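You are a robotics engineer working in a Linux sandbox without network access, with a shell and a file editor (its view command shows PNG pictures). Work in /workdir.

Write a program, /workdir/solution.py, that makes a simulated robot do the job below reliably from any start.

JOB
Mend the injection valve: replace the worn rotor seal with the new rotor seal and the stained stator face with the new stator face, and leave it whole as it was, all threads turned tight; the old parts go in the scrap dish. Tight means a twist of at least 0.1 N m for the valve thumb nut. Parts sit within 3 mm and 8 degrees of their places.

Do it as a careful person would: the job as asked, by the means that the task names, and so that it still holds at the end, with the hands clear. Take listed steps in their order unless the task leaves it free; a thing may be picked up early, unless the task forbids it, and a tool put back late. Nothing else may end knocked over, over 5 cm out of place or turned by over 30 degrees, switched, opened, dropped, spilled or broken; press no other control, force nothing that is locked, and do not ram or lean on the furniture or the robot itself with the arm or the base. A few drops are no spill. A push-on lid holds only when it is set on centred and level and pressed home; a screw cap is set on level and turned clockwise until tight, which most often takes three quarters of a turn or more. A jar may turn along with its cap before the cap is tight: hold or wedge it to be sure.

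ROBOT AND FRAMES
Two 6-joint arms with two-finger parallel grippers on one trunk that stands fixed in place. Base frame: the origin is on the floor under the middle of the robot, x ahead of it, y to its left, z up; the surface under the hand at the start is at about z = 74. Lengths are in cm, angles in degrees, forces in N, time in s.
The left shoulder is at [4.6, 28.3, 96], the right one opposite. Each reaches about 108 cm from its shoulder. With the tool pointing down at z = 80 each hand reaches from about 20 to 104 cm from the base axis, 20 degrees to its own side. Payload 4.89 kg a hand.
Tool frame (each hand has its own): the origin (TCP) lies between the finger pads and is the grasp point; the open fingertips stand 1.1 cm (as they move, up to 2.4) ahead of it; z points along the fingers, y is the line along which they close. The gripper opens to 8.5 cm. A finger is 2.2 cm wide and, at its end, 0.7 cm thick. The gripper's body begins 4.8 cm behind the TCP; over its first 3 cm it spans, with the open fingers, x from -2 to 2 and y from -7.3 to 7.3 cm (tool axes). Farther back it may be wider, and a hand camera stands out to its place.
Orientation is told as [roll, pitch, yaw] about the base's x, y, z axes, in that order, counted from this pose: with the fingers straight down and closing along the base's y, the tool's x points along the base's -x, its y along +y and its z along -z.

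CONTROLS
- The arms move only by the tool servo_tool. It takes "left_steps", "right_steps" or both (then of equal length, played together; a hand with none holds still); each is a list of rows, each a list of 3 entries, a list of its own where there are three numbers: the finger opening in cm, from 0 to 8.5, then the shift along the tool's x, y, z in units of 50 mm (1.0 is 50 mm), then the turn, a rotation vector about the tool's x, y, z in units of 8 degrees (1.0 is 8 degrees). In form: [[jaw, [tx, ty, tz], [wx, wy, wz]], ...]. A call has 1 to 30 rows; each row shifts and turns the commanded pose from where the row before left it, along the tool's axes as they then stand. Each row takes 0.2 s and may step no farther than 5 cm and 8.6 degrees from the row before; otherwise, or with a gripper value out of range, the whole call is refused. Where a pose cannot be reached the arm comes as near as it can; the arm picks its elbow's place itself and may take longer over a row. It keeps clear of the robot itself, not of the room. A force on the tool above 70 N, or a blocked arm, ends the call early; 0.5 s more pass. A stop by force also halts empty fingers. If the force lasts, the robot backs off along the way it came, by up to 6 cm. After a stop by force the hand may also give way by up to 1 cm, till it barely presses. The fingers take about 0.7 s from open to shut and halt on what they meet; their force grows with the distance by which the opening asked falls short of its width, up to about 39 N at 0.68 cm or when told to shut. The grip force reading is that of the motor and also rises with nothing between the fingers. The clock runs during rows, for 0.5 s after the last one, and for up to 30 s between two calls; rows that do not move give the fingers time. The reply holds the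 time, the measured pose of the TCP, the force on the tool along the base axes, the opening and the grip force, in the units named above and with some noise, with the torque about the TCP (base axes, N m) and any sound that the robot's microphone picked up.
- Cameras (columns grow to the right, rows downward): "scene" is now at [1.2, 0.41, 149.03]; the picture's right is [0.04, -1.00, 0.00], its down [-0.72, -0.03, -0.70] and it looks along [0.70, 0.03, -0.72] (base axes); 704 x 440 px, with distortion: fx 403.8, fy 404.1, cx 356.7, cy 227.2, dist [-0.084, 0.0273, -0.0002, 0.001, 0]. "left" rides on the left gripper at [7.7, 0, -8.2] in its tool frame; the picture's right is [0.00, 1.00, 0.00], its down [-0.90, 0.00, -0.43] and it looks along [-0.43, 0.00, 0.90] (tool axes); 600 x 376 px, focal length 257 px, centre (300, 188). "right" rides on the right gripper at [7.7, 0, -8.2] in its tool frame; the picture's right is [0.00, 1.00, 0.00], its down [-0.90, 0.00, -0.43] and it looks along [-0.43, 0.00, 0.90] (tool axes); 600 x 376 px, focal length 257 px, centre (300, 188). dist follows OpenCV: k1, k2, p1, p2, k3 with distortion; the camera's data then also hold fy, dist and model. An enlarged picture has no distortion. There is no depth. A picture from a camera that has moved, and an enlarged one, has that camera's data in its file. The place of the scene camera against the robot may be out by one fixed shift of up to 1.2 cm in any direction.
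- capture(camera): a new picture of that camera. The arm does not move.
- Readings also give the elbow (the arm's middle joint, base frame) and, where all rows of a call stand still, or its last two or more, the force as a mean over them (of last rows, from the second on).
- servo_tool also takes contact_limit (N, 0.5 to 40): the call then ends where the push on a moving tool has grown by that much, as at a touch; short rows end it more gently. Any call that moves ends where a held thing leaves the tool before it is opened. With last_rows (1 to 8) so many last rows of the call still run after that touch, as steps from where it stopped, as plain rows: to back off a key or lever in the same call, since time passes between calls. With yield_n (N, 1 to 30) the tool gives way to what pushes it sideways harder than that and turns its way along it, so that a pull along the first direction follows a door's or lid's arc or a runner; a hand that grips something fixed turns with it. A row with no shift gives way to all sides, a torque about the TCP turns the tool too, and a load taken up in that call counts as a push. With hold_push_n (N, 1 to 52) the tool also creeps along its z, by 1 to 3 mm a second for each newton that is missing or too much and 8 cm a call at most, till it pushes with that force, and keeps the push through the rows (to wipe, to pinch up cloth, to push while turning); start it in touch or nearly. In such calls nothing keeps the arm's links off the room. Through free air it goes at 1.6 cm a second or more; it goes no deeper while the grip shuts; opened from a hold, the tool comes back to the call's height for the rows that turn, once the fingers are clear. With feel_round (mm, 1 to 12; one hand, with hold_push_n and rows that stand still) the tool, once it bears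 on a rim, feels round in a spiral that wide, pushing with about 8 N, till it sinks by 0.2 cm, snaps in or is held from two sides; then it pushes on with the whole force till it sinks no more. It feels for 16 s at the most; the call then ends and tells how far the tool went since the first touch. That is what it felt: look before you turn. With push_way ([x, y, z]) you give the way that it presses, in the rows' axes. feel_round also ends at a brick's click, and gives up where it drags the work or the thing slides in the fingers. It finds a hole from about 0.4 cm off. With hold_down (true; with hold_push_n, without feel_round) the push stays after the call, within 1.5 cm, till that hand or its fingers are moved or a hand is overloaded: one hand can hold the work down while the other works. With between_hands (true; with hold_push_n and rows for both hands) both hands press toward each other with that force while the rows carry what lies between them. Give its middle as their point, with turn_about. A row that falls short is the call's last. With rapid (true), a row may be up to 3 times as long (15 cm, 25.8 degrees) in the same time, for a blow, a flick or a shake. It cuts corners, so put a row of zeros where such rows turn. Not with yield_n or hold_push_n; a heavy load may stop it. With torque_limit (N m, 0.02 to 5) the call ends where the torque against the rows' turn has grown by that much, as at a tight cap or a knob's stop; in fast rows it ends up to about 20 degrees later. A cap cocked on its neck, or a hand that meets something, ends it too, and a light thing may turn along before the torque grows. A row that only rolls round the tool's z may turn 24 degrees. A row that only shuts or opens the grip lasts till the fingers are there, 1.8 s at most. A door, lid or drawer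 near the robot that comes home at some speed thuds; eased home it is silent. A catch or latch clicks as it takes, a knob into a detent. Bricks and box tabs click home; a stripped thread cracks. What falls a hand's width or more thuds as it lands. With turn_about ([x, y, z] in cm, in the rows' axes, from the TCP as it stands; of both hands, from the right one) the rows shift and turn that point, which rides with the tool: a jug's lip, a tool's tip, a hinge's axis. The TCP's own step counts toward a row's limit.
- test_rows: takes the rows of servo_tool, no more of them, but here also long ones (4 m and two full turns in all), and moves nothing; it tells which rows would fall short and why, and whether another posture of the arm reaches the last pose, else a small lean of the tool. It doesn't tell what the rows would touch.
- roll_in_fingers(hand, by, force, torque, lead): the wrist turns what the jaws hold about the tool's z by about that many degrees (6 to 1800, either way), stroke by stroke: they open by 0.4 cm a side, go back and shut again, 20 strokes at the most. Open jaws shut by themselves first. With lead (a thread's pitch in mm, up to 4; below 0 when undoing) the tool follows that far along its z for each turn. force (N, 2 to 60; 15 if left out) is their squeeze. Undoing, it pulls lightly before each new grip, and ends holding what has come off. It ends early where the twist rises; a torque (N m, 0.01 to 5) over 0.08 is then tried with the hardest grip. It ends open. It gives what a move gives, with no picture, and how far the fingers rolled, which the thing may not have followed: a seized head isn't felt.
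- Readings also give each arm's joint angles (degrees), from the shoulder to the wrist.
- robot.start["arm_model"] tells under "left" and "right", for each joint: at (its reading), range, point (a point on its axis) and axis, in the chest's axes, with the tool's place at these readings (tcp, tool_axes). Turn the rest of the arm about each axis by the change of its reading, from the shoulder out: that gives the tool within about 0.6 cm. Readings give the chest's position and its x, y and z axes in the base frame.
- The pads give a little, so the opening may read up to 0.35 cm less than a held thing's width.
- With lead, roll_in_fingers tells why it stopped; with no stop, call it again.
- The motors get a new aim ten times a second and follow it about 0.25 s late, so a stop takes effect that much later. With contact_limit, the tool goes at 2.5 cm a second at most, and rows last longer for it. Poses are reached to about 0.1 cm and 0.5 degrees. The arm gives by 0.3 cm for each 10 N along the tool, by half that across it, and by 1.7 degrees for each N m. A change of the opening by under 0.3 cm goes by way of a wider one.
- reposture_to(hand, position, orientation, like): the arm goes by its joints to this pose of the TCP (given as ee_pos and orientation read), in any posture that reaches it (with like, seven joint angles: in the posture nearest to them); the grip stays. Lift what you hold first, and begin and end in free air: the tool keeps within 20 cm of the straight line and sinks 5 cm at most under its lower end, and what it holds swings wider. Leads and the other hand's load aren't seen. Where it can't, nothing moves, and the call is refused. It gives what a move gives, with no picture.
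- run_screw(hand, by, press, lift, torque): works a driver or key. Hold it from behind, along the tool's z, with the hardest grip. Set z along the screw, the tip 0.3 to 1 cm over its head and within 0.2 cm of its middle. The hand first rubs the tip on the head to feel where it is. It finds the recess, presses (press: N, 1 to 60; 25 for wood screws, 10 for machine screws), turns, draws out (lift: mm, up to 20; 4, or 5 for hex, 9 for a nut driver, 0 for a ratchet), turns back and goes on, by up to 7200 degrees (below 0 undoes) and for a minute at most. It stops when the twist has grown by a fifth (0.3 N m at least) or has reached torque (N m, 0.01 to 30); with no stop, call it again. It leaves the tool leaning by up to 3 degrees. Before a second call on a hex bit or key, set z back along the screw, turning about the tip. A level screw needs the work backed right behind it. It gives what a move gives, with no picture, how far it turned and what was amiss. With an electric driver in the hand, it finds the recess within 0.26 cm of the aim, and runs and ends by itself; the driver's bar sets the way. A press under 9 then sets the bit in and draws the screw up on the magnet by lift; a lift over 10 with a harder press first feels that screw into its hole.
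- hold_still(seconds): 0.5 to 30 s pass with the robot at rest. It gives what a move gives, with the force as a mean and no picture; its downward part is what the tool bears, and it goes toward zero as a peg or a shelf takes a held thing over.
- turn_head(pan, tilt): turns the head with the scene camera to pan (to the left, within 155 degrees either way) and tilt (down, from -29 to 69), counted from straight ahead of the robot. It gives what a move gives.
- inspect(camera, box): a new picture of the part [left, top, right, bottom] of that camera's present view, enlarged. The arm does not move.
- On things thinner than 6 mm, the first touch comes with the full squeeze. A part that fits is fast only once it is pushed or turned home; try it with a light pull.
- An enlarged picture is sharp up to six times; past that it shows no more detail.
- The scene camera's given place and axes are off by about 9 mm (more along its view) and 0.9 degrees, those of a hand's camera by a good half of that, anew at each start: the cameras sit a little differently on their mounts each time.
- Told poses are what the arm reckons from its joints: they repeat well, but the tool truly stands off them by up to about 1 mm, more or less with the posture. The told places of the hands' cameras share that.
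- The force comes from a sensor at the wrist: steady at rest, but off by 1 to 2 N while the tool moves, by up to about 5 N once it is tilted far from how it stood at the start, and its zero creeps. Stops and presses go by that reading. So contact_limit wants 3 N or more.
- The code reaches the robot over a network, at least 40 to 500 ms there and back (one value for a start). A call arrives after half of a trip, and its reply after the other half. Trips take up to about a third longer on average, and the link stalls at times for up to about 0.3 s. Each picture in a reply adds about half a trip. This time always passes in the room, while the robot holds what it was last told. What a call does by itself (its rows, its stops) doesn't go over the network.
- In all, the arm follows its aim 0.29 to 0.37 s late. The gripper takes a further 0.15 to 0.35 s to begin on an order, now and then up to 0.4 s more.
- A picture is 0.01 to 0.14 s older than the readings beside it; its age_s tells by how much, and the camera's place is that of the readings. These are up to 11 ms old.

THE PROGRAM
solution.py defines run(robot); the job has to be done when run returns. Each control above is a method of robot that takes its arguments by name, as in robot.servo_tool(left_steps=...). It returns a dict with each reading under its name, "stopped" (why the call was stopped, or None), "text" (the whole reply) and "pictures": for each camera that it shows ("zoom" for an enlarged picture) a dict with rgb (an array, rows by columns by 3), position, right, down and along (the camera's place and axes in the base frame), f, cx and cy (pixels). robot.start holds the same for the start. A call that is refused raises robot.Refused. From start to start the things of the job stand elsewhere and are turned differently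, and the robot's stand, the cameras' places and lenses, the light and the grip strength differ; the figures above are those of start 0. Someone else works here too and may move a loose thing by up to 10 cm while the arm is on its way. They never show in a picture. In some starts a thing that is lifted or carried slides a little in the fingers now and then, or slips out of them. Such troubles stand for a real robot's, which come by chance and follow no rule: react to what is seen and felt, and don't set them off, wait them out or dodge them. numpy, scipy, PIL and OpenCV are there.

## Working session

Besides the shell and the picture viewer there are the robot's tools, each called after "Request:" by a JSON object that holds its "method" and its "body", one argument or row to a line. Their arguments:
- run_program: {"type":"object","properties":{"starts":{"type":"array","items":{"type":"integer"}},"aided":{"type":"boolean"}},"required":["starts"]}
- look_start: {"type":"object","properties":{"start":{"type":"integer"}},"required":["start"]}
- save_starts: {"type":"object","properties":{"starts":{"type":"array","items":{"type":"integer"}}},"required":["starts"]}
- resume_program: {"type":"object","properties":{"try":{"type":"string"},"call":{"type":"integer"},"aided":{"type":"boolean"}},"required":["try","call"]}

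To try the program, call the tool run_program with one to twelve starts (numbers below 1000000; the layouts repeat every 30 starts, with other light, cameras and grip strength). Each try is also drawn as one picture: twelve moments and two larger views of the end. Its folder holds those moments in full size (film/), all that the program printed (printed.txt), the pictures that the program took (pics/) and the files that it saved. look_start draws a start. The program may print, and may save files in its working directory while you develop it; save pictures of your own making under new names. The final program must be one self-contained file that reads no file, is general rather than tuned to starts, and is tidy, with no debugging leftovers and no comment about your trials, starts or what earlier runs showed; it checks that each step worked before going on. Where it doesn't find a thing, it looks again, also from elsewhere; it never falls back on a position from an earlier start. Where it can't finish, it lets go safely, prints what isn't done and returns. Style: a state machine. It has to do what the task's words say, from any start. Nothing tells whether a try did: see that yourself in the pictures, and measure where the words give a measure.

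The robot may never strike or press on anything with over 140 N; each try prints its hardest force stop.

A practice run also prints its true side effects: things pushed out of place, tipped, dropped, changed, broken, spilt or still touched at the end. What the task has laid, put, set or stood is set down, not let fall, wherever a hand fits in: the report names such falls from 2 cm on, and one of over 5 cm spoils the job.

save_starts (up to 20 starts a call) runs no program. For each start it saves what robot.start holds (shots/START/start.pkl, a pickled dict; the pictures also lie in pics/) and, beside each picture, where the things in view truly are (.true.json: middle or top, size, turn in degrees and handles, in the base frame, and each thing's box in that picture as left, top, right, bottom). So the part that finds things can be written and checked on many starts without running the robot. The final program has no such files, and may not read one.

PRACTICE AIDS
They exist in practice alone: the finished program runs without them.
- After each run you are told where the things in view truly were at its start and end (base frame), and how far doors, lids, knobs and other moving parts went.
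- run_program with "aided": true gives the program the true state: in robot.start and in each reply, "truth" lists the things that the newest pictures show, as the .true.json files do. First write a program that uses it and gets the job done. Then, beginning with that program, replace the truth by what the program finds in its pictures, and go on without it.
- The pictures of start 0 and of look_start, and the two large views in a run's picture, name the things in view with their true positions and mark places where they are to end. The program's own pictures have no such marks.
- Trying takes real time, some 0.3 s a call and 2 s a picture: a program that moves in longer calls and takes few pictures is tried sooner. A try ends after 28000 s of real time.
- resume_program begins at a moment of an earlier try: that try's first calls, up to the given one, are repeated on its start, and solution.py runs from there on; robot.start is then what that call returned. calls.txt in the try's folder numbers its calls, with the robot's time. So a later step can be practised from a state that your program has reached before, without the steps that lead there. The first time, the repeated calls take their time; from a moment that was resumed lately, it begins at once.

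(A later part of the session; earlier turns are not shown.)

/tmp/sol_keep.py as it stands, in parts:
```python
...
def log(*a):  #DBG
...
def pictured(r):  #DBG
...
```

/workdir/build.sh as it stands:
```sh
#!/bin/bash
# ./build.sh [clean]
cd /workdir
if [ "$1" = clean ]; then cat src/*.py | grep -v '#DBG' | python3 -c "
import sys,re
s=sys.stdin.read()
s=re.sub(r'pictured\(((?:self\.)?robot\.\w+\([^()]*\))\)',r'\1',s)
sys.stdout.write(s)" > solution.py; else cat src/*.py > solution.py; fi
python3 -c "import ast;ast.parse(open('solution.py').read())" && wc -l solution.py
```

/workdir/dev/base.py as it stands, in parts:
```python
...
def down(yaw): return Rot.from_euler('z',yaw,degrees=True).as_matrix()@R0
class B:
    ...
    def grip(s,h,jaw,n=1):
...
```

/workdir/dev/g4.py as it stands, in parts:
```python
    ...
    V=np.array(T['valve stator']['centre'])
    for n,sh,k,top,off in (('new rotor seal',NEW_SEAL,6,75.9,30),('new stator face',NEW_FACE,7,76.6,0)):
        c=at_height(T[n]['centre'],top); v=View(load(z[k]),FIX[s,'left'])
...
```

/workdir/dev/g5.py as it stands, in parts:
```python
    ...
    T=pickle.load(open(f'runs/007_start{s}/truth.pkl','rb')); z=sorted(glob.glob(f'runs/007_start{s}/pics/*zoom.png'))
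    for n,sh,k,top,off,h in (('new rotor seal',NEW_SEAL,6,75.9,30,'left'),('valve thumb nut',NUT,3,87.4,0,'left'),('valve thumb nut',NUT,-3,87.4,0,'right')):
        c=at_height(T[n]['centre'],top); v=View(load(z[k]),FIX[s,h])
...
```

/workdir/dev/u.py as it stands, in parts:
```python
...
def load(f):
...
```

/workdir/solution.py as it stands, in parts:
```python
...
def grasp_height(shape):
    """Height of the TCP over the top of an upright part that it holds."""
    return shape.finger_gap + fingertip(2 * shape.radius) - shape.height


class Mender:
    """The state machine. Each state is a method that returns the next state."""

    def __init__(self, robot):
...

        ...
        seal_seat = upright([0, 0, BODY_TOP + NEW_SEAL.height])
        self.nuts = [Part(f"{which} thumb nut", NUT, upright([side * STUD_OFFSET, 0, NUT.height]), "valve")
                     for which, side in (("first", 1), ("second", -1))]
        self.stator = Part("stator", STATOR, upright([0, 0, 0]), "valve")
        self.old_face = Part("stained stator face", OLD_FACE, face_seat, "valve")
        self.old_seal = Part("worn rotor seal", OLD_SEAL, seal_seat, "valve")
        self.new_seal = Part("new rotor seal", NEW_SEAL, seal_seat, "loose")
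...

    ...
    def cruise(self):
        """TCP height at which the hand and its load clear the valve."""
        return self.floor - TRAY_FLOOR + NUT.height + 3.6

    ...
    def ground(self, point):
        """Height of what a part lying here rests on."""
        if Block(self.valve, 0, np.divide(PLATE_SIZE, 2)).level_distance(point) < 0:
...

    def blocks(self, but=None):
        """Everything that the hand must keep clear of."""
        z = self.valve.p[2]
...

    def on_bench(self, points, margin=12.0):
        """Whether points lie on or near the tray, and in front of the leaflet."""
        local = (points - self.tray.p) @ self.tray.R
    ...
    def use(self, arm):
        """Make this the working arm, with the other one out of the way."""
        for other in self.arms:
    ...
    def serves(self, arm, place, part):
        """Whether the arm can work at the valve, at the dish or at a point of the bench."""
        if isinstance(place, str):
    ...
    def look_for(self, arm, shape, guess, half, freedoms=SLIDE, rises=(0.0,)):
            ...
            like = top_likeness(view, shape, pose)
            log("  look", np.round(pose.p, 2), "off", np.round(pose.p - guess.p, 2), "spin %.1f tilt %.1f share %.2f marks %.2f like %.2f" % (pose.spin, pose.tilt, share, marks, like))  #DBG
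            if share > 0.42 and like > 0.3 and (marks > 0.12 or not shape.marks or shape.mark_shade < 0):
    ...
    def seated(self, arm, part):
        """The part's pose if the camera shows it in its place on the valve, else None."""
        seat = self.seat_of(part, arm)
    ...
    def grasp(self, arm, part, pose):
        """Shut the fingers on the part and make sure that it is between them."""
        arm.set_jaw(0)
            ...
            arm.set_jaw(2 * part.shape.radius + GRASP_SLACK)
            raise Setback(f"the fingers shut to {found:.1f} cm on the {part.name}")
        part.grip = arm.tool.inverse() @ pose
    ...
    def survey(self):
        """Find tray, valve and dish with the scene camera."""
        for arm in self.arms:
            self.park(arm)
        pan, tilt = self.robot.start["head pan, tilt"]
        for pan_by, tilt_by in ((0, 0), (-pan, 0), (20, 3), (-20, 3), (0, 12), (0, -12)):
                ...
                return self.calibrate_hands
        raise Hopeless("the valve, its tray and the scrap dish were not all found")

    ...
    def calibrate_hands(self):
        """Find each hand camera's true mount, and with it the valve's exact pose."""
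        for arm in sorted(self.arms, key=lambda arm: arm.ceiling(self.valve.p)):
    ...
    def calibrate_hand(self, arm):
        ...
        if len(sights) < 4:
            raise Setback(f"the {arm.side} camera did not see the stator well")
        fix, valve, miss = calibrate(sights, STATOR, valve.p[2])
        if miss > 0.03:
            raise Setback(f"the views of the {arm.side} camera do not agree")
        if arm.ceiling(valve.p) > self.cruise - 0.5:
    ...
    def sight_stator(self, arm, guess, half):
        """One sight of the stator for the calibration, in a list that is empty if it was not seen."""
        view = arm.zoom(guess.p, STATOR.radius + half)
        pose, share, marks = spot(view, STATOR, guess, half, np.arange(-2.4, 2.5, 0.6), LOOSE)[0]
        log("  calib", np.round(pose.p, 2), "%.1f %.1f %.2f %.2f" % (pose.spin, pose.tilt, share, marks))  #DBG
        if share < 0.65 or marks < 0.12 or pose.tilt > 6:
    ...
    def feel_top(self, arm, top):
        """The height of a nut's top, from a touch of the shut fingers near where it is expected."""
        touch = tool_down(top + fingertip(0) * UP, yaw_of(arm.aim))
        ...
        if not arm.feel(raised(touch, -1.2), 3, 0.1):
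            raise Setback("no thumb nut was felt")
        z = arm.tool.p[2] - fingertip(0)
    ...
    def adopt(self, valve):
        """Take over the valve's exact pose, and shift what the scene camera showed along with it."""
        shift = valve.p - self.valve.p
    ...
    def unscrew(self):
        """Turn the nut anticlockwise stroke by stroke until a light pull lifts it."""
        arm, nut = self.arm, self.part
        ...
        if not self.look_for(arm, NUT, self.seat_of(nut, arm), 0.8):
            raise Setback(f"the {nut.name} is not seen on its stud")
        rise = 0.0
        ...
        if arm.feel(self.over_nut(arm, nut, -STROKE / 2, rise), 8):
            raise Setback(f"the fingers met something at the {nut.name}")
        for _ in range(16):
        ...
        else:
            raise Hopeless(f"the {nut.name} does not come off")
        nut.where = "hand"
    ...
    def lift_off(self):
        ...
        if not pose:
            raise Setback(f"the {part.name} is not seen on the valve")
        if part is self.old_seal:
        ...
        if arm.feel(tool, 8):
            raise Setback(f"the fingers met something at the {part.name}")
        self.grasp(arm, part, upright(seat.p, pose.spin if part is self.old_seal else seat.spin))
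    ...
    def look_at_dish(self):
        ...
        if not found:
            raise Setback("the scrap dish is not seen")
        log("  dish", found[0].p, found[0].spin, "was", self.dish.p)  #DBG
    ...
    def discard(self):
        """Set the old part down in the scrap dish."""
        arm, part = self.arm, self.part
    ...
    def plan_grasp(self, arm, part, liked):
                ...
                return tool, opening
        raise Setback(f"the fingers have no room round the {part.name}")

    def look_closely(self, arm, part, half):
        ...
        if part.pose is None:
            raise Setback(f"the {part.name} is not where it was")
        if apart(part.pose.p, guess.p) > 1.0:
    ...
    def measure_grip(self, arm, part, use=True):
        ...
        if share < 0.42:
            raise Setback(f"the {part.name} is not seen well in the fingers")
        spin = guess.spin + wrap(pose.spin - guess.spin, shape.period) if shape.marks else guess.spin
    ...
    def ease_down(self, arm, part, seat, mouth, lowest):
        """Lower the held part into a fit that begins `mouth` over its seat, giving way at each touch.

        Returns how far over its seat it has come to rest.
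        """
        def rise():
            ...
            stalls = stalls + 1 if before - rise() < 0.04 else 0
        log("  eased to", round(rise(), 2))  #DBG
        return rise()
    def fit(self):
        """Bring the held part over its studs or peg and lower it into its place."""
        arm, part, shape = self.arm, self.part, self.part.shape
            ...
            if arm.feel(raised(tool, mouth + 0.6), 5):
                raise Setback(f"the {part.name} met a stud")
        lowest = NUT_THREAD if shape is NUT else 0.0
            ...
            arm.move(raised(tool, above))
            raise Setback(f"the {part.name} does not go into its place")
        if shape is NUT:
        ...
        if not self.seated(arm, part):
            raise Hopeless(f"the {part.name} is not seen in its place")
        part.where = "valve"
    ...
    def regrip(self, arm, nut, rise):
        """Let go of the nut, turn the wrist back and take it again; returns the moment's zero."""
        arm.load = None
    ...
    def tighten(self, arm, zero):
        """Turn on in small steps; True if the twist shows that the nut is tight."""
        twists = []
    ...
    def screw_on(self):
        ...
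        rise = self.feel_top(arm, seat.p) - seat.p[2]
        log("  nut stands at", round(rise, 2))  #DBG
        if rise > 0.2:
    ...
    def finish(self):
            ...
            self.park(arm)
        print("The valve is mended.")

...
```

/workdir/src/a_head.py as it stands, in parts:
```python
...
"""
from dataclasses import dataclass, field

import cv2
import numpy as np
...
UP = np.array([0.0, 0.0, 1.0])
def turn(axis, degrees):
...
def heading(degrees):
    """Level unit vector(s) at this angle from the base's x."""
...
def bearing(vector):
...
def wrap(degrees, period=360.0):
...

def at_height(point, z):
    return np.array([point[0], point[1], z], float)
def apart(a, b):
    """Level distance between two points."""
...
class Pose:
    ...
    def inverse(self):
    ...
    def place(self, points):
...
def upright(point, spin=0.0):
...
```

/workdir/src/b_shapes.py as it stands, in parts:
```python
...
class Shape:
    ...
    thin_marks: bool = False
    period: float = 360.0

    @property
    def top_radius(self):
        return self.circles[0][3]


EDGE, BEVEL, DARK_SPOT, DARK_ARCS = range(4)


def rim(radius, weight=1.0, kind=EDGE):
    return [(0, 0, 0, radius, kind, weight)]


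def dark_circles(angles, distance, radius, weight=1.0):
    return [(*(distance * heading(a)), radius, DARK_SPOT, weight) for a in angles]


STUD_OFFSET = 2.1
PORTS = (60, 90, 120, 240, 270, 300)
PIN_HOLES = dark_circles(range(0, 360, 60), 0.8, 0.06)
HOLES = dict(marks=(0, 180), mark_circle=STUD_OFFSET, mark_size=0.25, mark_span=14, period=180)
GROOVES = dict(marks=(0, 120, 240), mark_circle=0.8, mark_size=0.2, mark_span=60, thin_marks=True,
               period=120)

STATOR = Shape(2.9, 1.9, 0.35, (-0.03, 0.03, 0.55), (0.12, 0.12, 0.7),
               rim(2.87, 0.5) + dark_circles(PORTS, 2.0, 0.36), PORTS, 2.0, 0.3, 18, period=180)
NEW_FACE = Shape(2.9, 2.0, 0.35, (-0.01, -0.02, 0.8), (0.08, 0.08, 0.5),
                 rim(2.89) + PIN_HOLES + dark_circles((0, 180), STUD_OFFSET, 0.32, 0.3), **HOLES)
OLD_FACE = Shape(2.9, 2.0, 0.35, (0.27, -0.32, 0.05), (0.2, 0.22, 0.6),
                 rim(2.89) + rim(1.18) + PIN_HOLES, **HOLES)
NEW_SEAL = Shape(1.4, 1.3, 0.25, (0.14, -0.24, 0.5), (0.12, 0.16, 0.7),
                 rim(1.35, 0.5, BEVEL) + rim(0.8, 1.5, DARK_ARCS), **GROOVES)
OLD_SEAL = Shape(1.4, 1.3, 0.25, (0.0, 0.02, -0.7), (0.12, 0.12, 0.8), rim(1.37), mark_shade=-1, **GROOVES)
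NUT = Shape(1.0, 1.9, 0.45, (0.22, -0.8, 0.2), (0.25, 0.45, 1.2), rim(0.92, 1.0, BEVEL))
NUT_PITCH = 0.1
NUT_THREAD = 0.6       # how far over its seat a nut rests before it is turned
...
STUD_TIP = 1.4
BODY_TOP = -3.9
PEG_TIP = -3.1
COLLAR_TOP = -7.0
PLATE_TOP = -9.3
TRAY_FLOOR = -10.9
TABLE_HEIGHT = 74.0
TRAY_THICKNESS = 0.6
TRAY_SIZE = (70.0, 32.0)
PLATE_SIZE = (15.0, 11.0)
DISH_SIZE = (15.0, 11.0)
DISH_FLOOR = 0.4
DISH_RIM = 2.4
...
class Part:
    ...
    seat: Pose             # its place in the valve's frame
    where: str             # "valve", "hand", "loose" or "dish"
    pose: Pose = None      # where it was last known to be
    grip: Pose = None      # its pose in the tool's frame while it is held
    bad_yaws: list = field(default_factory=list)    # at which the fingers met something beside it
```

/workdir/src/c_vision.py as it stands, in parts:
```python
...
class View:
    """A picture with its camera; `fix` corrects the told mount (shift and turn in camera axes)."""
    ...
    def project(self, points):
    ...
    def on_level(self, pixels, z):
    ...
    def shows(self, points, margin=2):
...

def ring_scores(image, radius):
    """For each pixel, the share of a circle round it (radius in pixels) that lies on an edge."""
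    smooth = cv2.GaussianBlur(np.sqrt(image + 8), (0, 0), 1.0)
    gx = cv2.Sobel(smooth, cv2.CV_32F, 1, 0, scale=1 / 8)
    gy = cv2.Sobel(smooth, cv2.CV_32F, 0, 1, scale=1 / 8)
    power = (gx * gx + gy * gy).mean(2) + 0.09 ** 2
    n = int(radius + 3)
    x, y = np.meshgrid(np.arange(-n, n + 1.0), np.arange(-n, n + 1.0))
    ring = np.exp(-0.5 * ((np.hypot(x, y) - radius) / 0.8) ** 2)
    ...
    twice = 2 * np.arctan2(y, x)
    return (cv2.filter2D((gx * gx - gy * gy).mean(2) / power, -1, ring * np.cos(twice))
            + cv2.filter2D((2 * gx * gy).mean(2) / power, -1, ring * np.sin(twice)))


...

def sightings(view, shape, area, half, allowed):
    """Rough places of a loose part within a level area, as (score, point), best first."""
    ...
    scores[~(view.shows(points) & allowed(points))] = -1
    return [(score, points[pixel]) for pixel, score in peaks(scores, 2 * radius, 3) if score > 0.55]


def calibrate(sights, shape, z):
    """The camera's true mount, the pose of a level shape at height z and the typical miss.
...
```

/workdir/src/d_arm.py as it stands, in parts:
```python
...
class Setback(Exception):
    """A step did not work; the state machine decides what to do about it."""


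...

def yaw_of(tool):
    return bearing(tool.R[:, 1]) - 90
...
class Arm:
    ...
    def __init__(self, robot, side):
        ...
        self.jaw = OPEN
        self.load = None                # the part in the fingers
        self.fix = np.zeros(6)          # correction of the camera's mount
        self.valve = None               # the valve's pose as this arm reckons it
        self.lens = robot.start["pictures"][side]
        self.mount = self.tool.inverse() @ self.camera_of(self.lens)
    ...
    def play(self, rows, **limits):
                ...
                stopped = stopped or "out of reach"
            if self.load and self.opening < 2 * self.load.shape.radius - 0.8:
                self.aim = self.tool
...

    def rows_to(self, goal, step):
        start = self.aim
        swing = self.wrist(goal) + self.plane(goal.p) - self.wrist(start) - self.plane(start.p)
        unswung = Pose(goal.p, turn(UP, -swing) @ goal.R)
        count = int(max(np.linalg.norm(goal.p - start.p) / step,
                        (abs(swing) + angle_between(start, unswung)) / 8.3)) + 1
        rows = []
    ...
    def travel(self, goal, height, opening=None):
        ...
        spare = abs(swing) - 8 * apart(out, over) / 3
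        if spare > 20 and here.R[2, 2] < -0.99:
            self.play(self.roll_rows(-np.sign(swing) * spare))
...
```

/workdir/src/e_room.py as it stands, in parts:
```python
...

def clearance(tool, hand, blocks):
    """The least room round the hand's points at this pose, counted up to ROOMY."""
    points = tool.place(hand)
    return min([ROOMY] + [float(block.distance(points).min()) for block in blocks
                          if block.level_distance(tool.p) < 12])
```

```bash
cd /workdir; cp -r src src_014
python3 - <<'E'
import re
def sub(f, a, b):
    s=open(f).read(); assert s.count(a)==1, (f, a, s.count(a)); open(f,'w').write(s.replace(a,b))
f='src/a_head.py'
sub(f,"from dataclasses import dataclass, field\n","from dataclasses import dataclass, field\nfrom itertools import combinations, product\n")
sub(f,'''def at_height(point, z):''','''def unit(vectors):
    return vectors / np.maximum(np.linalg.norm(vectors, axis=-1, keepdims=True), 1e-9)


def at_height(point, z):''')
f='src/b_shapes.py'
sub(f,'''    period: float = 360.0

    @property
    def top_radius(self):
        return self.circles[0][3]
''','''    period: float = 360.0
    collar_radius: float = 0.0     # of a narrower foot
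    collar_height: float = 0.0

    @property
    def top_radius(self):
        return self.circles[0][3]

    @property
    def waist(self):
        """How far under the top the middle of the full-width body is."""
        return (self.height - self.collar_height) / 2

    def waist_height(self, rise):
        """Height of the waist over the part's lowest point; `rise` is the z of its axis."""
        slant = np.sqrt(np.maximum(1 - np.square(rise), 0))
        return np.maximum(self.radius * slant + self.waist * np.abs(rise),
                          self.collar_radius * slant + (self.height - self.waist) * rise)

    def waist_of(self, pose):
        return pose.place([0, 0, -self.waist])

    def lying(self, waist, axis):
        """The pose with the waist at this point and the top toward `axis`."""
        swing = Rotation.from_euler("yz", [np.degrees(np.arccos(np.clip(axis[2], -1, 1))), bearing(axis)], True)
        return Pose(waist + self.waist * axis, swing.as_matrix())
''')
sub(f,"rim(0.92, 1.0, BEVEL))\n","rim(0.92, 1.0, BEVEL),\n            collar_radius=0.65, collar_height=0.5)\n")
sub(f,'''"valve", "hand", "loose" or "dish"''','''"valve", "hand", "loose", "lost" or "dish"''')
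f='src/c_vision.py'
sub(f,'''def ring_scores(image, radius):
    """For each pixel, the share of a circle round it (radius in pixels) that lies on an edge."""
    smooth = cv2.GaussianBlur(np.sqrt(image + 8), (0, 0), 1.0)
    gx = cv2.Sobel(smooth, cv2.CV_32F, 1, 0, scale=1 / 8)
    gy = cv2.Sobel(smooth, cv2.CV_32F, 0, 1, scale=1 / 8)
    power = (gx * gx + gy * gy).mean(2) + 0.09 ** 2
    n = int(radius + 3)
''','''def edge_field(image):
    """Cosine and sine of twice the direction across the edge at each pixel; zero where there is none."""
    smooth = cv2.GaussianBlur(np.sqrt(image + 8), (0, 0), 1.0)
    gx = cv2.Sobel(smooth, cv2.CV_32F, 1, 0, scale=1 / 8)
    gy = cv2.Sobel(smooth, cv2.CV_32F, 0, 1, scale=1 / 8)
    power = (gx * gx + gy * gy).mean(2) + 0.09 ** 2
    return (gx * gx - gy * gy).mean(2) / power, (2 * gx * gy).mean(2) / power


def ring_scores(image, radius):
    """For each pixel, the share of a circle round it (radius in pixels) that lies on an edge."""
    cosine, sine = edge_field(image)
    n = int(radius + 3)
''')
sub(f,'''    return (cv2.filter2D((gx * gx - gy * gy).mean(2) / power, -1, ring * np.cos(twice))
            + cv2.filter2D((2 * gx * gy).mean(2) / power, -1, ring * np.sin(twice)))
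''','''    return cv2.filter2D(cosine, -1, ring * np.cos(twice)) + cv2.filter2D(sine, -1, ring * np.sin(twice))
''')
sub(f,'''def sightings(view, shape, area, half, allowed):''','''def nut_pair(view, z, allowed):
    """The pose midway between two brass spots of the thumb nuts' size and spacing, or None."""
    nuts = []
    for patch in patches(likeness(view, view.image, NUT) > 0.4, 25):
        pixels = np.argwhere(patch)[:, ::-1] + 0.5
        point = view.on_level(pixels.mean(0), z)
        if 2.2 < len(pixels) * view.pixel_size(point) ** 2 < 6 and allowed(point):
            nuts.append(point)
    miss, pair = min(((abs(apart(*pair) - 2 * STUD_OFFSET), pair) for pair in combinations(nuts, 2)),
                     key=lambda item: item[0], default=(9.0, None))
    return upright(np.mean(pair, 0), bearing(pair[0] - pair[1]) % 180) if miss < 0.45 else None


def sightings(view, shape, area, half, allowed):''')
sub(f,"peaks(scores, 2 * radius, 3) if score > 0.55]","peaks(scores, 2 * radius, 4) if score > 0.25]")
E
cat > /tmp/t.py <<'E'
exec(open('/workdir/dev/u.py').read())
import os
for s in range(1,13):
    d='runs/014_start%d/pics/'%s
    fs=sorted(glob.glob(d+'*.png'))
    sc=[f for f in fs if f.endswith('_scene.png')]
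    for f in sc[1:]:
        n=int(os.path.basename(f)[:3]); z=d+'%03d_zoom.png'%(n+4)
        whole=View(load(f)); v=View(load(z))
        tray=[p for p,sz in (outline(whole,q,74.6) for q in patches(is_blue(whole.image),3000)) if np.abs(sz-TRAY_SIZE).max()<7][0]
        pose=nut_pair(v,86.7,lambda p:(np.abs((p-tray.p)@tray.R)[:2]<[30,10.5]).all())
        dish=[(np.round(p.p[:2],1),np.round(sz,1)) for p,sz in (outline(v,q,76.7) for q in patches(is_red(v.image),1500))]
        print(s,n,pose and (np.round(pose.p,1),round(pose.spin)),dish)
E
python3 /tmp/t.py
```

```text
1 4 (array([70.3,  4.8, 86.7]), 90) [(array([ 74.1, -14.3]), array([14.9, 12.6]))]
2 4 (array([67.6,  5.6, 86.7]), 91) [(array([ 71.9, -14.1]), array([15.4, 13.1]))]
2 13 (array([67.5,  5.6, 86.7]), 92) [(array([ 71.8, -14.1]), array([15.4, 12.9]))]
2 23 (array([67.9,  5.6, 86.7]), 91) [(array([ 72.2, -14.2]), array([15.4, 13.2]))]
2 33 (array([67.4,  5.8, 86.7]), 91) [(array([ 71.7, -13.9]), array([15.3, 13.1]))]
2 43 (array([67.8,  5.8, 86.7]), 91) [(array([ 72. , -13.9]), array([15.4, 13.2]))]
2 53 (array([67.6,  5.3, 86.7]), 91) [(array([ 71.9, -14.4]), array([15.4, 13. ]))]
3 4 (array([ 67.8, -10.1,  86.7]), 89) [(array([ 71.5, -29.7]), array([15.6, 13.1]))]
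3 14 (array([ 67.7, -10. ,  86.7]), 89) [(array([ 71.4, -29.6]), array([15.6, 13. ]))]
3 24 (array([67.4, -9.9, 86.7]), 89) [(array([ 71. , -29.4]), array([15.6, 13.1]))]
3 34 (array([ 68. , -10.5,  86.7]), 90) [(array([ 71.7, -30.2]), array([15.6, 13.3]))]
4 4 (array([84.3,  5.6, 86.7]), 91) [(array([ 88.3, -14.5]), array([15.6, 13.8]))]
5 4 (array([72.7,  9.9, 86.7]), 91) [(array([77.3, -9.8]), array([15.2, 13.2]))]
6 4 (array([68.7,  5.6, 86.7]), 89) [(array([ 72.5, -13.4]), array([14.8, 12.5]))]
7 3 (array([74.2, -9.8, 86.7]), 90) [(array([ 77.9, -29.6]), array([15.7, 13.4]))]
7 12 (array([74. , -9.5, 86.7]), 89) [(array([ 77.6, -29.2]), array([15.7, 13.3]))]
7 21 (array([73.7, -9.4, 86.7]), 89) [(array([ 77.4, -29.1]), array([15.7, 13.3]))]
8 4 (array([66. , -4. , 86.7]), 93) [(array([ 70.4, -23. ]), array([15. , 12.5]))]
9 4 (array([ 66. , -10.9,  86.7]), 94) [(array([ 70.2, -30.1]), array([15.3, 12.7]))]
10 4 (array([79.8,  6.6, 86.7]), 89) [(array([ 83.2, -12.4]), array([15. , 12.9]))]
10 13 (array([80.2,  6.6, 86.7]), 89) [(array([ 83.6, -12.4]), array([15. , 12.9]))]
10 22 (array([78.2,  6.2, 86.7]), 88) [(array([ 81.7, -12.6]), array([14.9, 12.7]))]
11 4 (array([66.8, -0.6, 86.7]), 91) [(array([ 70.7, -20.1]), array([15.3, 12.8]))]
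12 4 (array([69.5, -6.8, 86.7]), 90) [(array([ 73.1, -26.7]), array([15.8, 13.3]))]
12 13 (array([69.5, -6.8, 86.7]), 90) [(array([ 73.1, -26.7]), array([15.7, 13.3]))]
12 22 (array([69.4, -6.7, 86.7]), 88) [(array([ 73. , -26.5]), array([15.8, 13.4]))]
12 31 (array([69.5, -7.1, 86.7]), 89) [(array([ 73.2, -27.1]), array([15.8, 13.4]))]
```

```bash
cd /workdir; python3 - <<'E'
def sub(f, a, b):
    s=open(f).read(); assert s.count(a)==1, (f, a, s.count(a)); open(f,'w').write(s.replace(a,b))
f='src/c_vision.py'
sub(f,'''def calibrate(sights, shape, z):''','''class Outlines:
    """Rates poses of a part by how well its outlines and its colour agree with one view."""

    RADIUS = 20         # of the part, in pixels of the picture as it is resized

    def __init__(self, view, shape, point):
        self.view, self.shape = view, shape
        self.scale = view.pixel_size(point) * self.RADIUS / shape.radius
        image = cv2.resize(view.image, None, fx=self.scale, fy=self.scale, interpolation=cv2.INTER_AREA)
        self.field = np.dstack([*edge_field(image), likeness(view, image, shape)])

    def rate(self, waists, axes, blur):
        shape = self.shape
        field = np.pad(cv2.GaussianBlur(self.field, (0, 0), blur), ((1, 1), (1, 1), (0, 0)))
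        toward = self.view.eye - waists
        over = (toward * axes).sum(-1, keepdims=True)
        near = unit(toward - over * axes)
        angles = np.radians(np.arange(0, 361, 15))[:, None]
        ring = near[:, None] * np.cos(angles) + np.cross(axes, near)[:, None] * np.sin(angles)
        front = np.cos(angles[1:, 0] - angles[1] / 2) > 0

        def pixels(radius, rise, spokes):
            return self.view.project(waists[:, None] + rise * axes[:, None] + radius * spokes) * self.scale

        def sample(at):
            at = (at + 0.5).astype(np.float32)
            return cv2.remap(field, at[..., 0], at[..., 1], cv2.INTER_LINEAR)

        def support(line, seen=True):
            dx, dy = np.moveaxis(np.diff(line, axis=1), -1, 0)
            found, length = sample((line[:, 1:] + line[:, :-1]) / 2), np.hypot(dx, dy) + 1e-6
            along = (found[..., 0] * (dy * dy - dx * dx) - found[..., 1] * 2 * dx * dy) / length
            return (seen * (along - 0.35 / np.sqrt(1 + blur ** 2) * length)).sum(1)

        top, foot = shape.waist, shape.waist - shape.height
        edges = (support(pixels(shape.radius, top, ring), front | (over > top))
                 + support(pixels(shape.radius, -top, ring), front | (over < -top)))
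        for flank in (6, 18):
            edges += support(pixels(shape.radius, np.linspace(-top, top, 5)[:, None], ring[:, [flank]]))
        if shape.collar_height:
            edges += support(pixels(shape.collar_radius, foot, ring),
                             (front | (over < foot)) & (over < 0.3 * np.linalg.norm(toward[0])))
        colour = sample(pixels(0.7 * shape.radius, top * np.sign(over)[:, None], ring))[..., 2].mean(1)
        return edges / (2 * np.pi * self.RADIUS) * np.sqrt(1 + blur ** 2) + 0.5 * colour


def find_lie(views, shape, point, half, levels):
    """The pose of a part that lies anyhow near the point, on or over one of the levels, and its rating."""
    judges = [Outlines(view, shape, point) for view in views]
    chance, count = np.random.default_rng(0), 24000
    axes = unit(chance.normal(size=(count, 3)))
    axes[::3] = UP * chance.choice([1, -1], (count // 3, 1))
    axes[1::3, 2] = 0
    axes = unit(axes)
    waists = point + chance.uniform(-half, half, (count, 3))
    waists[:, 2] = chance.choice(levels, count) + shape.waist_height(axes[:, 2])
    for blur in (4.0, 4.0, 3.0, 3.0, 2.0, 2.0, 1.4, 1.4, 1.0, 0.7, 0.7, 0.5):
        ratings = np.mean([judge.rate(waists, axes, blur) for judge in judges], 0)
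        kinds = np.round(np.hstack([1.5 * axes, waists / shape.radius]))
        order = np.argsort(-ratings)
        best = order[np.sort(np.unique(kinds[order], axis=0, return_index=True)[1])[:int(10 * blur)]]
        found = shape.lying(waists[order[0]], axes[order[0]]), float(ratings[order[0]])
        steps = chance.normal(size=(2, 100, len(best), 3)) * np.linspace(0, blur, 100)[:, None, None]
        waists = (waists[best] + 0.05 * shape.radius * steps[0]).reshape(-1, 3)
        axes = unit(axes[best] + 0.08 * steps[1]).reshape(-1, 3)
        waists[:, 2] = np.maximum(waists[:, 2], min(levels) + shape.waist_height(axes[:, 2]) - 0.1)
    return found


def calibrate(sights, shape, z):''')

f='src/d_arm.py'
sub(f,'''    """A step did not work; the state machine decides what to do about it."""
''','''    """A step did not work. `remedy` is the state to go on with, if not the usual one."""

    def __init__(self, text, remedy=None):
        super().__init__(text)
        self.remedy = remedy
''')
sub(f,'''def yaw_of(tool):''','''def tool_around(point, held, yaw, lean=0.0):
    """The tool pose that has `held` (tool axes) at the point. A positive lean lifts the camera's side."""
    turned = tool_down(point, yaw).R @ turn([0, 1, 0], lean)
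    return Pose(point - turned @ held, turned)


def yaw_of(tool):''')
sub(f,'''        self.load = None                # the part in the fingers
''','''        self.load = None                # the part in the fingers
        self.load_width = 0.0
''')
sub(f,"self.opening < 2 * self.load.shape.radius - 0.8","self.opening < self.load_width - 0.9")
sub(f,"if spare > 20 and here.R[2, 2] < -0.99:","if spare > 20 and here.R[2, 2] < -0.99 and not self.load:")
sub(f,'''    def rows_to(self, goal, step):
        start = self.aim
''','''    def can_pass(self, goals):
        """Whether the arm can go through these poses from where it is; nothing moves."""
        aim = self.aim
        rows = [row for goal in goals for row in self.rows_to(goal, 40.0, 30.0)]
        self.aim = aim
        reply = self.robot.test_rows(**{f"{self.side}_steps": rows})
        log("  test_rows", len(rows), {k: v for k, v in reply.items() if k != "truth"})  #DBG
        return "short" not in reply["text"]

    def rows_to(self, goal, step, turn_step=8.3):
        start = self.aim
''')
sub(f,"angle_between(start, unswung)) / 8.3)) + 1","angle_between(start, unswung)) / turn_step)) + 1")

f='src/e_room.py'
sub(f,'''def clearance(tool, hand, blocks):
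    """The least room round the hand's points at this pose, counted up to ROOMY."""
    points = tool.place(hand)
    return min([ROOMY] + [float(block.distance(points).min()) for block in blocks
                          if block.level_distance(tool.p) < 12])
''','''WRIST_POINTS = np.array([radius * heading(angle) - behind * UP for angle in range(0, 360, 30)
                         for behind, radius in ((11, 4.5), (14, 4.5), (17, 4.5), (20, 4.5), (23, 6), (26, 7), (30, 7))])


def clearance(tool, hand, blocks):
    """The least room round the hand's points and the wrist at this pose, counted up to ROOMY."""
    points = tool.place(np.vstack([hand, WRIST_POINTS]))
    extent = np.linalg.norm((points - tool.p)[:, :2], axis=1).max() + ROOMY
    return min([ROOMY] + [float(block.distance(points).min()) for block in blocks
                          if block.level_distance(tool.p) < extent])
''')
E
cat > src/f_job.py <<'E'
# ---------------------------------------------------------------- ways to hold a part

GRASP_SLACK = 1.6       # how much wider than a part the fingers come down over it
FINGER_HALF = 1.1
LEANS = (-35.0, 55.0)   # how far the hand can lean either way with its fingertips at the bench
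ALL_YAWS = np.arange(0, 360, 7.5)


def grasp_height(shape):
    """Height of the TCP over the top of an upright part that it holds."""
    return shape.finger_gap + fingertip(2 * shape.radius) - shape.height


def held_plainly(part):
    """Whether the part sits upright, centred and at the usual depth in the fingers."""
    x, _, z = part.grip.p
    return part.grip.tilt > 174 and abs(x) < 0.45 and abs(z - grasp_height(part.shape)) < 0.35


def resting_lean(part):
    """The lean at which the held part can rest on the bench, and its quarter turns from upright then."""
    x, y, z = part.grip.R[:, 2]
    if abs(y) > 0.7:        # held by its ends
        return 0.0, 1
    tilt, middle = np.degrees(np.arctan2(x, -z)), np.mean(LEANS)
    lean = wrap(tilt - middle, 90) + middle
    return lean, int(round((tilt - lean) / 90) + 1) % 4 - 1


def waist_over(shape, foot, quarters):
    return foot + shape.waist_height(np.cos(quarters * np.pi / 2)) * UP


def resting_tool(part, foot, yaw):
    """The tool pose that has the held part resting on the point `foot`."""
    lean, quarters = resting_lean(part)
    return tool_around(waist_over(part.shape, foot, quarters), part.shape.waist_of(part.grip), yaw, lean)


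def quarter_turn(shape, foot, yaw, quarters):
    """Tool poses before and after the turn that brings a part on `foot` a quarter nearer to upright.

    The pads reach as far down the part as their corners allow in both poses.
    """
    sense, margin = int(np.sign(quarters)), 0.2
    leans = LEANS[::sense]
    waists = [waist_over(shape, foot, k) for k in (quarters, quarters - sense)]
    lean, waist = leans[quarters % 2], waists[quarters % 2]        # where it stands on an end
    low = -np.sign(lean)
    aside = max(0.3, 2 * FINGER_HALF * np.cos(np.radians(lean)) - shape.radius + margin)
    corner = foot + margin * UP - low * aside * heading(yaw)
    tool = tool_around(corner, [low * FINGER_HALF, 0, fingertip(2 * shape.radius)], yaw, lean)
    held = tool.inverse().place(waist)
    return [tool_around(point, held, yaw, angle) for point, angle in zip(waists, leans)]


def awkward_grasps(part):
    """(cost, tool pose, width) for ways to take a part that lies anyhow, or close to something."""
    shape, axis, waist = part.shape, part.pose.R[:, 2], part.shape.waist_of(part.pose)
    yaws = ALL_YAWS[::2] if abs(axis[2]) > 0.99 else bearing(axis) + np.array([0, 180])
    ways = [(0.0, waist, yaw, 2 * shape.radius) for yaw in yaws]
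    if abs(axis[2]) < 0.3:
        ways += [(0.4, part.pose.p - shape.height / 2 * axis, yaw + 90, shape.height) for yaw in yaws]
    deep = min(0.75, shape.waist_height(axis[2]) - 0.3)
    for (cost, point, yaw, width), lean, shift, depth in product(ways, (0, 18, -18, 35), (0, 0.6, -0.6), (deep, 0.1)):
        yield (cost + 0.008 * abs(lean) + 0.4 * abs(shift) + 0.6 * (deep - depth),
               tool_around(point, [shift, 0, fingertip(width) - depth], yaw, lean), width)


# ---------------------------------------------------------------- the job

TIGHT = 0.19            # twist to which the nuts are turned, N m
TIGHT_ENOUGH = 0.13     # where the fingers slip before that
STROKE = 300.0
SPIRAL = [radius * heading(angle) for radius, angles in
          ((0, [0]), (0.2, range(0, 360, 90)), (0.33, range(45, 360, 90))) for angle in angles]
HEAD_TURNS = ((0, 0), (15, 3), (-15, 3), (0, 10), (0, -10), (30, 0), (-30, 0))
TRIES = 10              # setbacks allowed on one step


class Mender:
    """The state machine. Each state is a method that returns the next state."""

    def __init__(self, robot):
        self.robot = robot
        self.arms = [Arm(robot, side) for side in ("left", "right")]
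        self.arm = self.part = self.goal = None
        self.valve = self.tray = self.dish = self.scene = self.scene_fix = None
        self.floor = TABLE_HEIGHT + TRAY_THICKNESS
        self.head_turns = iter(HEAD_TURNS)
        self.setbacks = {}

        face_seat = upright([0, 0, -STATOR.height])
        seal_seat = upright([0, 0, BODY_TOP + NEW_SEAL.height])
        self.nuts = [Part(f"{which} thumb nut", NUT, upright([side * STUD_OFFSET, 0, NUT.height]), "valve")
                     for which, side in (("first", 1), ("second", -1))]
        self.stator = Part("stator", STATOR, upright([0, 0, 0]), "valve")
        self.old_face = Part("stained stator face", OLD_FACE, face_seat, "valve")
        self.old_seal = Part("worn rotor seal", OLD_SEAL, seal_seat, "valve")
        self.new_seal = Part("new rotor seal", NEW_SEAL, seal_seat, "loose")
        self.new_face = Part("new stator face", NEW_FACE, face_seat, "loose")
        self.scrap = [self.old_face, self.old_seal]
        self.parts = [*self.nuts, self.stator, *self.scrap, self.new_seal, self.new_face]
        self.steps = ([(part, "loose") for part in (*self.nuts, self.stator)]
                      + [(part, "dish") for part in self.scrap]
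                      + [(part, "valve") for part in (self.new_seal, self.new_face, self.stator, *self.nuts)])

    def run(self, state=None):
        state = state or self.survey
        while state:
            log("STATE", state.__name__, self.part and self.part.name, self.arm and self.arm.side)  #DBG
            try:
                state = state()
            except (Setback, self.robot.Refused) as trouble:
                state = self.after_setback(trouble)
            except Hopeless as trouble:
                state = self.give_up(trouble)

    # ------------------------------------------------------------ what is where

    @property
    def cruise(self):
        """TCP height at which the hand and its load clear the valve."""
        return self.floor - TRAY_FLOOR + NUT.height + 3.6

    @staticmethod
    def seat_of(part, arm):
        return arm.valve @ part.seat

    def in_dish(self, point):
        return Block(self.dish, 0, np.divide(DISH_SIZE, 2)).level_distance(point) < 0

    def ground(self, point):
        """Height of what a part lying here rests on."""
        if apart(point, self.valve.p) < STATOR.radius:
            discs = [part for part in self.parts if part.where == "valve" and part.shape.radius > STUD_OFFSET]
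            return self.valve.p[2] + max([BODY_TOP] + [part.seat.p[2] for part in discs])
        if Block(self.valve, 0, np.divide(PLATE_SIZE, 2)).level_distance(point) < 0:
            return self.valve.p[2] + PLATE_TOP
        if self.in_dish(point):
            return self.floor + DISH_FLOOR
        if Block(self.tray, 0, np.divide(TRAY_SIZE, 2)).level_distance(point) < 0:
            return self.floor
        return self.floor - TRAY_THICKNESS

    def lying_about(self, but):
        """Blocks for the other parts that are off the valve and whose places are known."""
        blocks = []
        for part in self.parts:
            if part is not but and part.where in ("loose", "dish") and part.pose:
                waist = part.shape.waist_of(part.pose)
                top = waist[2] + part.shape.waist_height(-part.pose.R[2, 2])
                blocks.append(Block(upright(waist), top, rounding=part.shape.radius))
        return blocks

    def blocks(self, but=None):
        """Everything that the hand must keep clear of."""
        z = self.valve.p[2]
        blocks = [Block(self.valve, z + BODY_TOP, rounding=3.0),
                  Block(self.valve, z + COLLAR_TOP, rounding=4.0),
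                  Block(self.valve, z + PLATE_TOP, np.divide(PLATE_SIZE, 2))]
        blocks += [Block(self.valve @ nut.seat, z + STUD_TIP, rounding=0.25) for nut in self.nuts]
        blocks += [Block(self.valve @ part.seat, z + part.seat.p[2], rounding=part.shape.radius)
                   for part in self.parts if part.where == "valve"]
        blocks += walls(self.dish, DISH_SIZE, 0.8, self.floor + DISH_RIM)
        blocks += walls(self.tray, TRAY_SIZE, 0.6, self.floor + 0.4)
        for behind in np.arange(1.0, 14.0, 1.5):            # the leaflet leans back behind the tray
            blocks.append(Block(self.tray @ upright([0, -(TRAY_SIZE[1] / 2 + behind + 10), 0]),
                                self.floor + 1.75 * behind, (35, 10)))
        return blocks + self.lying_about(but)

    def on_bench(self, points, margin=12.0):
        """Whether points lie on or near the tray, and in front of the leaflet."""
        local = (points - self.tray.p) @ self.tray.R
        return ((np.abs(local[..., 0]) < TRAY_SIZE[0] / 2 + margin)
                & (local[..., 1] < TRAY_SIZE[1] / 2 + margin)
                & (local[..., 1] > -TRAY_SIZE[1] / 2 - min(margin, 1)))

    def behind_valve(self, eye, points):
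        """Whether the valve's column stands between a camera and these points."""
        rays = points - eye
        top = max((self.valve.p[2] + NUT.height + 0.3 - eye[2]) / rays[..., 2].mean(), 0)
        along = ((self.valve.p - eye)[:2] * rays[..., :2]).sum(-1) / (rays[..., :2] ** 2).sum(-1)
        nearest = eye + np.clip(along, top, 1)[..., None] * rays
        return np.linalg.norm((nearest - self.valve.p)[..., :2], axis=-1) < 3.5

    # ------------------------------------------------------------ shared moves and looks

    def park(self, arm):
        if not arm.parked:
            arm.travel(tool_down([42, np.copysign(45, arm.base[1]), 103], 0), self.cruise, OPEN)
            arm.parked = True

    def use(self, arm):
        """Make this the working arm, with the other one out of the way."""
        for other in self.arms:
            if other is not arm:
                self.park(other)
        self.arm = arm
        return arm

    def withdraw(self, arm, step=3.0):
        """Straight up, clear of everything."""
        point = arm.aim.p
        arm.move(Pose(at_height(point, max(point[2], min(self.cruise, arm.ceiling(point)))), arm.aim.R), step)

    def hover(self, arm, point, height, wrist=0.0):
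        """Bring the hand over a point, or as near as it reaches, to look at it."""
        point = arm.within_reach(at_height(point, height))
        arm.travel(tool_down(point, arm.plane(point) + wrist), self.cruise, None if arm.load else OPEN)

    def serves(self, arm, place, part):
        """Whether the arm can work at the valve, at the dish or at a point of the bench."""
        if not isinstance(place, str):
            return arm.ceiling(place) >= self.floor + 7
        if place == "valve":
            return arm.ceiling(self.seat_of(part, arm).p) >= self.cruise
        return place == "loose" or arm.ceiling(self.dish_spot(part)) >= self.floor + 9

    def choose_arm(self, part, source):
        """An arm that reaches the part, and its goal too if there is one that does; else None."""
        able = [arm for arm in self.arms if self.serves(arm, source, part)]
        return max(able, default=None, key=lambda arm: (self.serves(arm, self.goal, part),
                                                        arm.ceiling(self.valve.p) + 4 * (arm is self.arm)))

    def best_tool(self, arm, tools, opening, part, liked):
        """Of some tool poses, the one with the most room round the hand; returns room and pose."""
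        blocks, hand = self.blocks(part), hand_points(opening)
        rated = [(clearance(tool, hand, blocks), tool) for tool in tools if arm.reaches(tool)]
        return max(rated, key=lambda item: item[0] - 0.002 * abs(arm.wrist(item[1]) - liked), default=(-9.0, None))

    def scene_view(self, point, half):
        return enlarged(self.robot, "scene", View(self.scene, self.scene_fix), point, half, self.scene_fix)

    def tray_views(self):
        return [self.scene_view(self.tray.place([side * 17, 0, 0]), 23) for side in (1, -1)]

    def look_for(self, arm, shape, guess, half, freedoms=SLIDE):
        """The pose of an upright part near a guess, from a new picture of the hand's camera, or None."""
        return upright_part(arm.zoom(guess.p, shape.radius + half + 0.3), shape, guess, half, freedoms)

    def seated(self, arm, part):
        """The part's pose if the camera shows it in its place on the valve, else None."""
        seat, shape = self.seat_of(part, arm), part.shape
        pose = self.look_for(arm, shape, seat, 0.8, LOOSE if shape.radius > STUD_OFFSET else SLIDE)
        if not pose or apart(pose.p, seat.p) > 0.22 or abs(pose.p[2] - seat.p[2]) > 0.2 or pose.tilt > 3:
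            return None
        if part is self.new_seal and abs(wrap(pose.spin - seat.spin, shape.period)) > 7:
            return None
        return pose

    def grasp(self, arm, part, pose, width=None):
        """Shut the fingers on the part and make sure that it is between them."""
        width = width or 2 * part.shape.radius
        arm.set_jaw(0)
        found = arm.opening
        if abs(found - width + 0.08) > 0.3:
            arm.set_jaw(max(width, found) + 1.0)
            raise Setback(f"the fingers shut to {found:.1f} cm on the {part.name}")
        part.grip = arm.tool.inverse() @ pose
        part.grip.p[1] -= part.shape.waist_of(part.grip)[1]
        arm.load, arm.load_width = part, found

    # ------------------------------------------------------------ states: finding the job

    def survey(self):
        """Find tray, valve and dish with the scene camera."""
        for arm in self.arms:
            self.park(arm)
        pan, tilt = self.robot.start["head pan, tilt"]
        for pan_by, tilt_by in self.head_turns:
            if pan_by or tilt_by:
                self.robot.turn_head(pan=pan + pan_by, tilt=tilt + tilt_by)
            self.scene = pictured(self.robot.capture(camera="scene"))["pictures"]["scene"]
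            self.scene_fix = np.zeros(6)
            if self.find_bench():
                return self.calibrate_hands
        raise Hopeless("the valve, its tray and the scrap dish were not all found")

    def find_bench(self):
        whole = View(self.scene)
        outlines = [outline(whole, patch, self.floor) for patch in patches(is_blue(whole.image), 3000)]
        trays = [pose for pose, size in outlines if np.abs(size - TRAY_SIZE).max() < 7]
        if not trays:
            return False
        self.tray, z = trays[0], self.floor - TRAY_FLOOR
        view = self.scene_view(self.tray.p, 36)
        nuts = nut_pair(view, z + 1.2, lambda point: self.on_bench(point, -5.0))
        dishes = self.dishes_in(view, 3.5)
        log("  bench", self.tray.p, self.tray.spin, nuts and nuts.p, [d.p for d in dishes])  #DBG
        if not nuts or not dishes:
            return False
        self.valve, self.dish = upright(at_height(nuts.p, z), nuts.spin), dishes[0]
        return True

    def dishes_in(self, view, slack):
        """Red patches of the dish's size; in a slanting view its wall makes it wider by up to `slack`."""
        found = [outline(view, patch, self.floor + DISH_RIM - 0.3) for patch in patches(is_red(view.image), 1000)]
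        return [pose for pose, size in found if np.all((size - DISH_SIZE > -1.3) & (size - DISH_SIZE < slack))]

    def calibrate_hands(self):
        """Find each hand camera's true mount, and with it the valve's exact pose."""
        for arm in sorted(self.arms, key=lambda arm: arm.ceiling(self.valve.p)):
            if arm.valve is None:
                self.calibrate_hand(self.use(arm))
            self.adopt(arm.valve)
        return self.take_stock

    def calibrate_hand(self, arm):
        valve, sights = self.valve, []
        for ahead, aside, rise, wrist in ((-2, 0, 10, 0), (-1, 4, 6.5, 0), (-1, -4, 6.5, 0), (0, 0, 5.5, -90),
                                          (0, 0, 7.5, -155), (0, 0, 5.5, 100)):
            point = valve.p + turn(UP, arm.plane(valve.p)) @ [ahead, aside, rise]
            self.hover(arm, point, point[2], wrist)
            sights += self.sight_stator(arm, valve, 2.0 if sights else 5.5)
            if sights:
                valve = upright(at_height(sights[0][1].p, valve.p[2]))
        sights = max(([sight for sight in sights if abs(wrap(sight[1].spin - spin, 180)) < 6]
                      for spin in range(0, 180, 2)), key=len)
        if len(sights) < 4:
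            raise Setback(f"the {arm.side} camera did not see the stator well")
        fix, valve, miss = calibrate(sights, STATOR, valve.p[2])
        if miss > 0.03:
            raise Setback(f"the views of the {arm.side} camera do not agree")
        if arm.ceiling(valve.p) > self.cruise - 0.5:
            nut = min((valve.place(nut.seat.p) for nut in self.nuts), key=lambda p: apart(p, arm.base))
            valve = upright(at_height(valve.p, self.feel_top(arm, nut) - NUT.height), valve.spin)
            arm.set_jaw(OPEN)
            for yaw in (valve.spin - 90, valve.spin + 90):      # as close as a held part is seen
                tool = tool_down(valve.p + 1.5 * UP, yaw)
                if arm.reaches(tool):
                    arm.travel(tool, valve.p[2] + 4)
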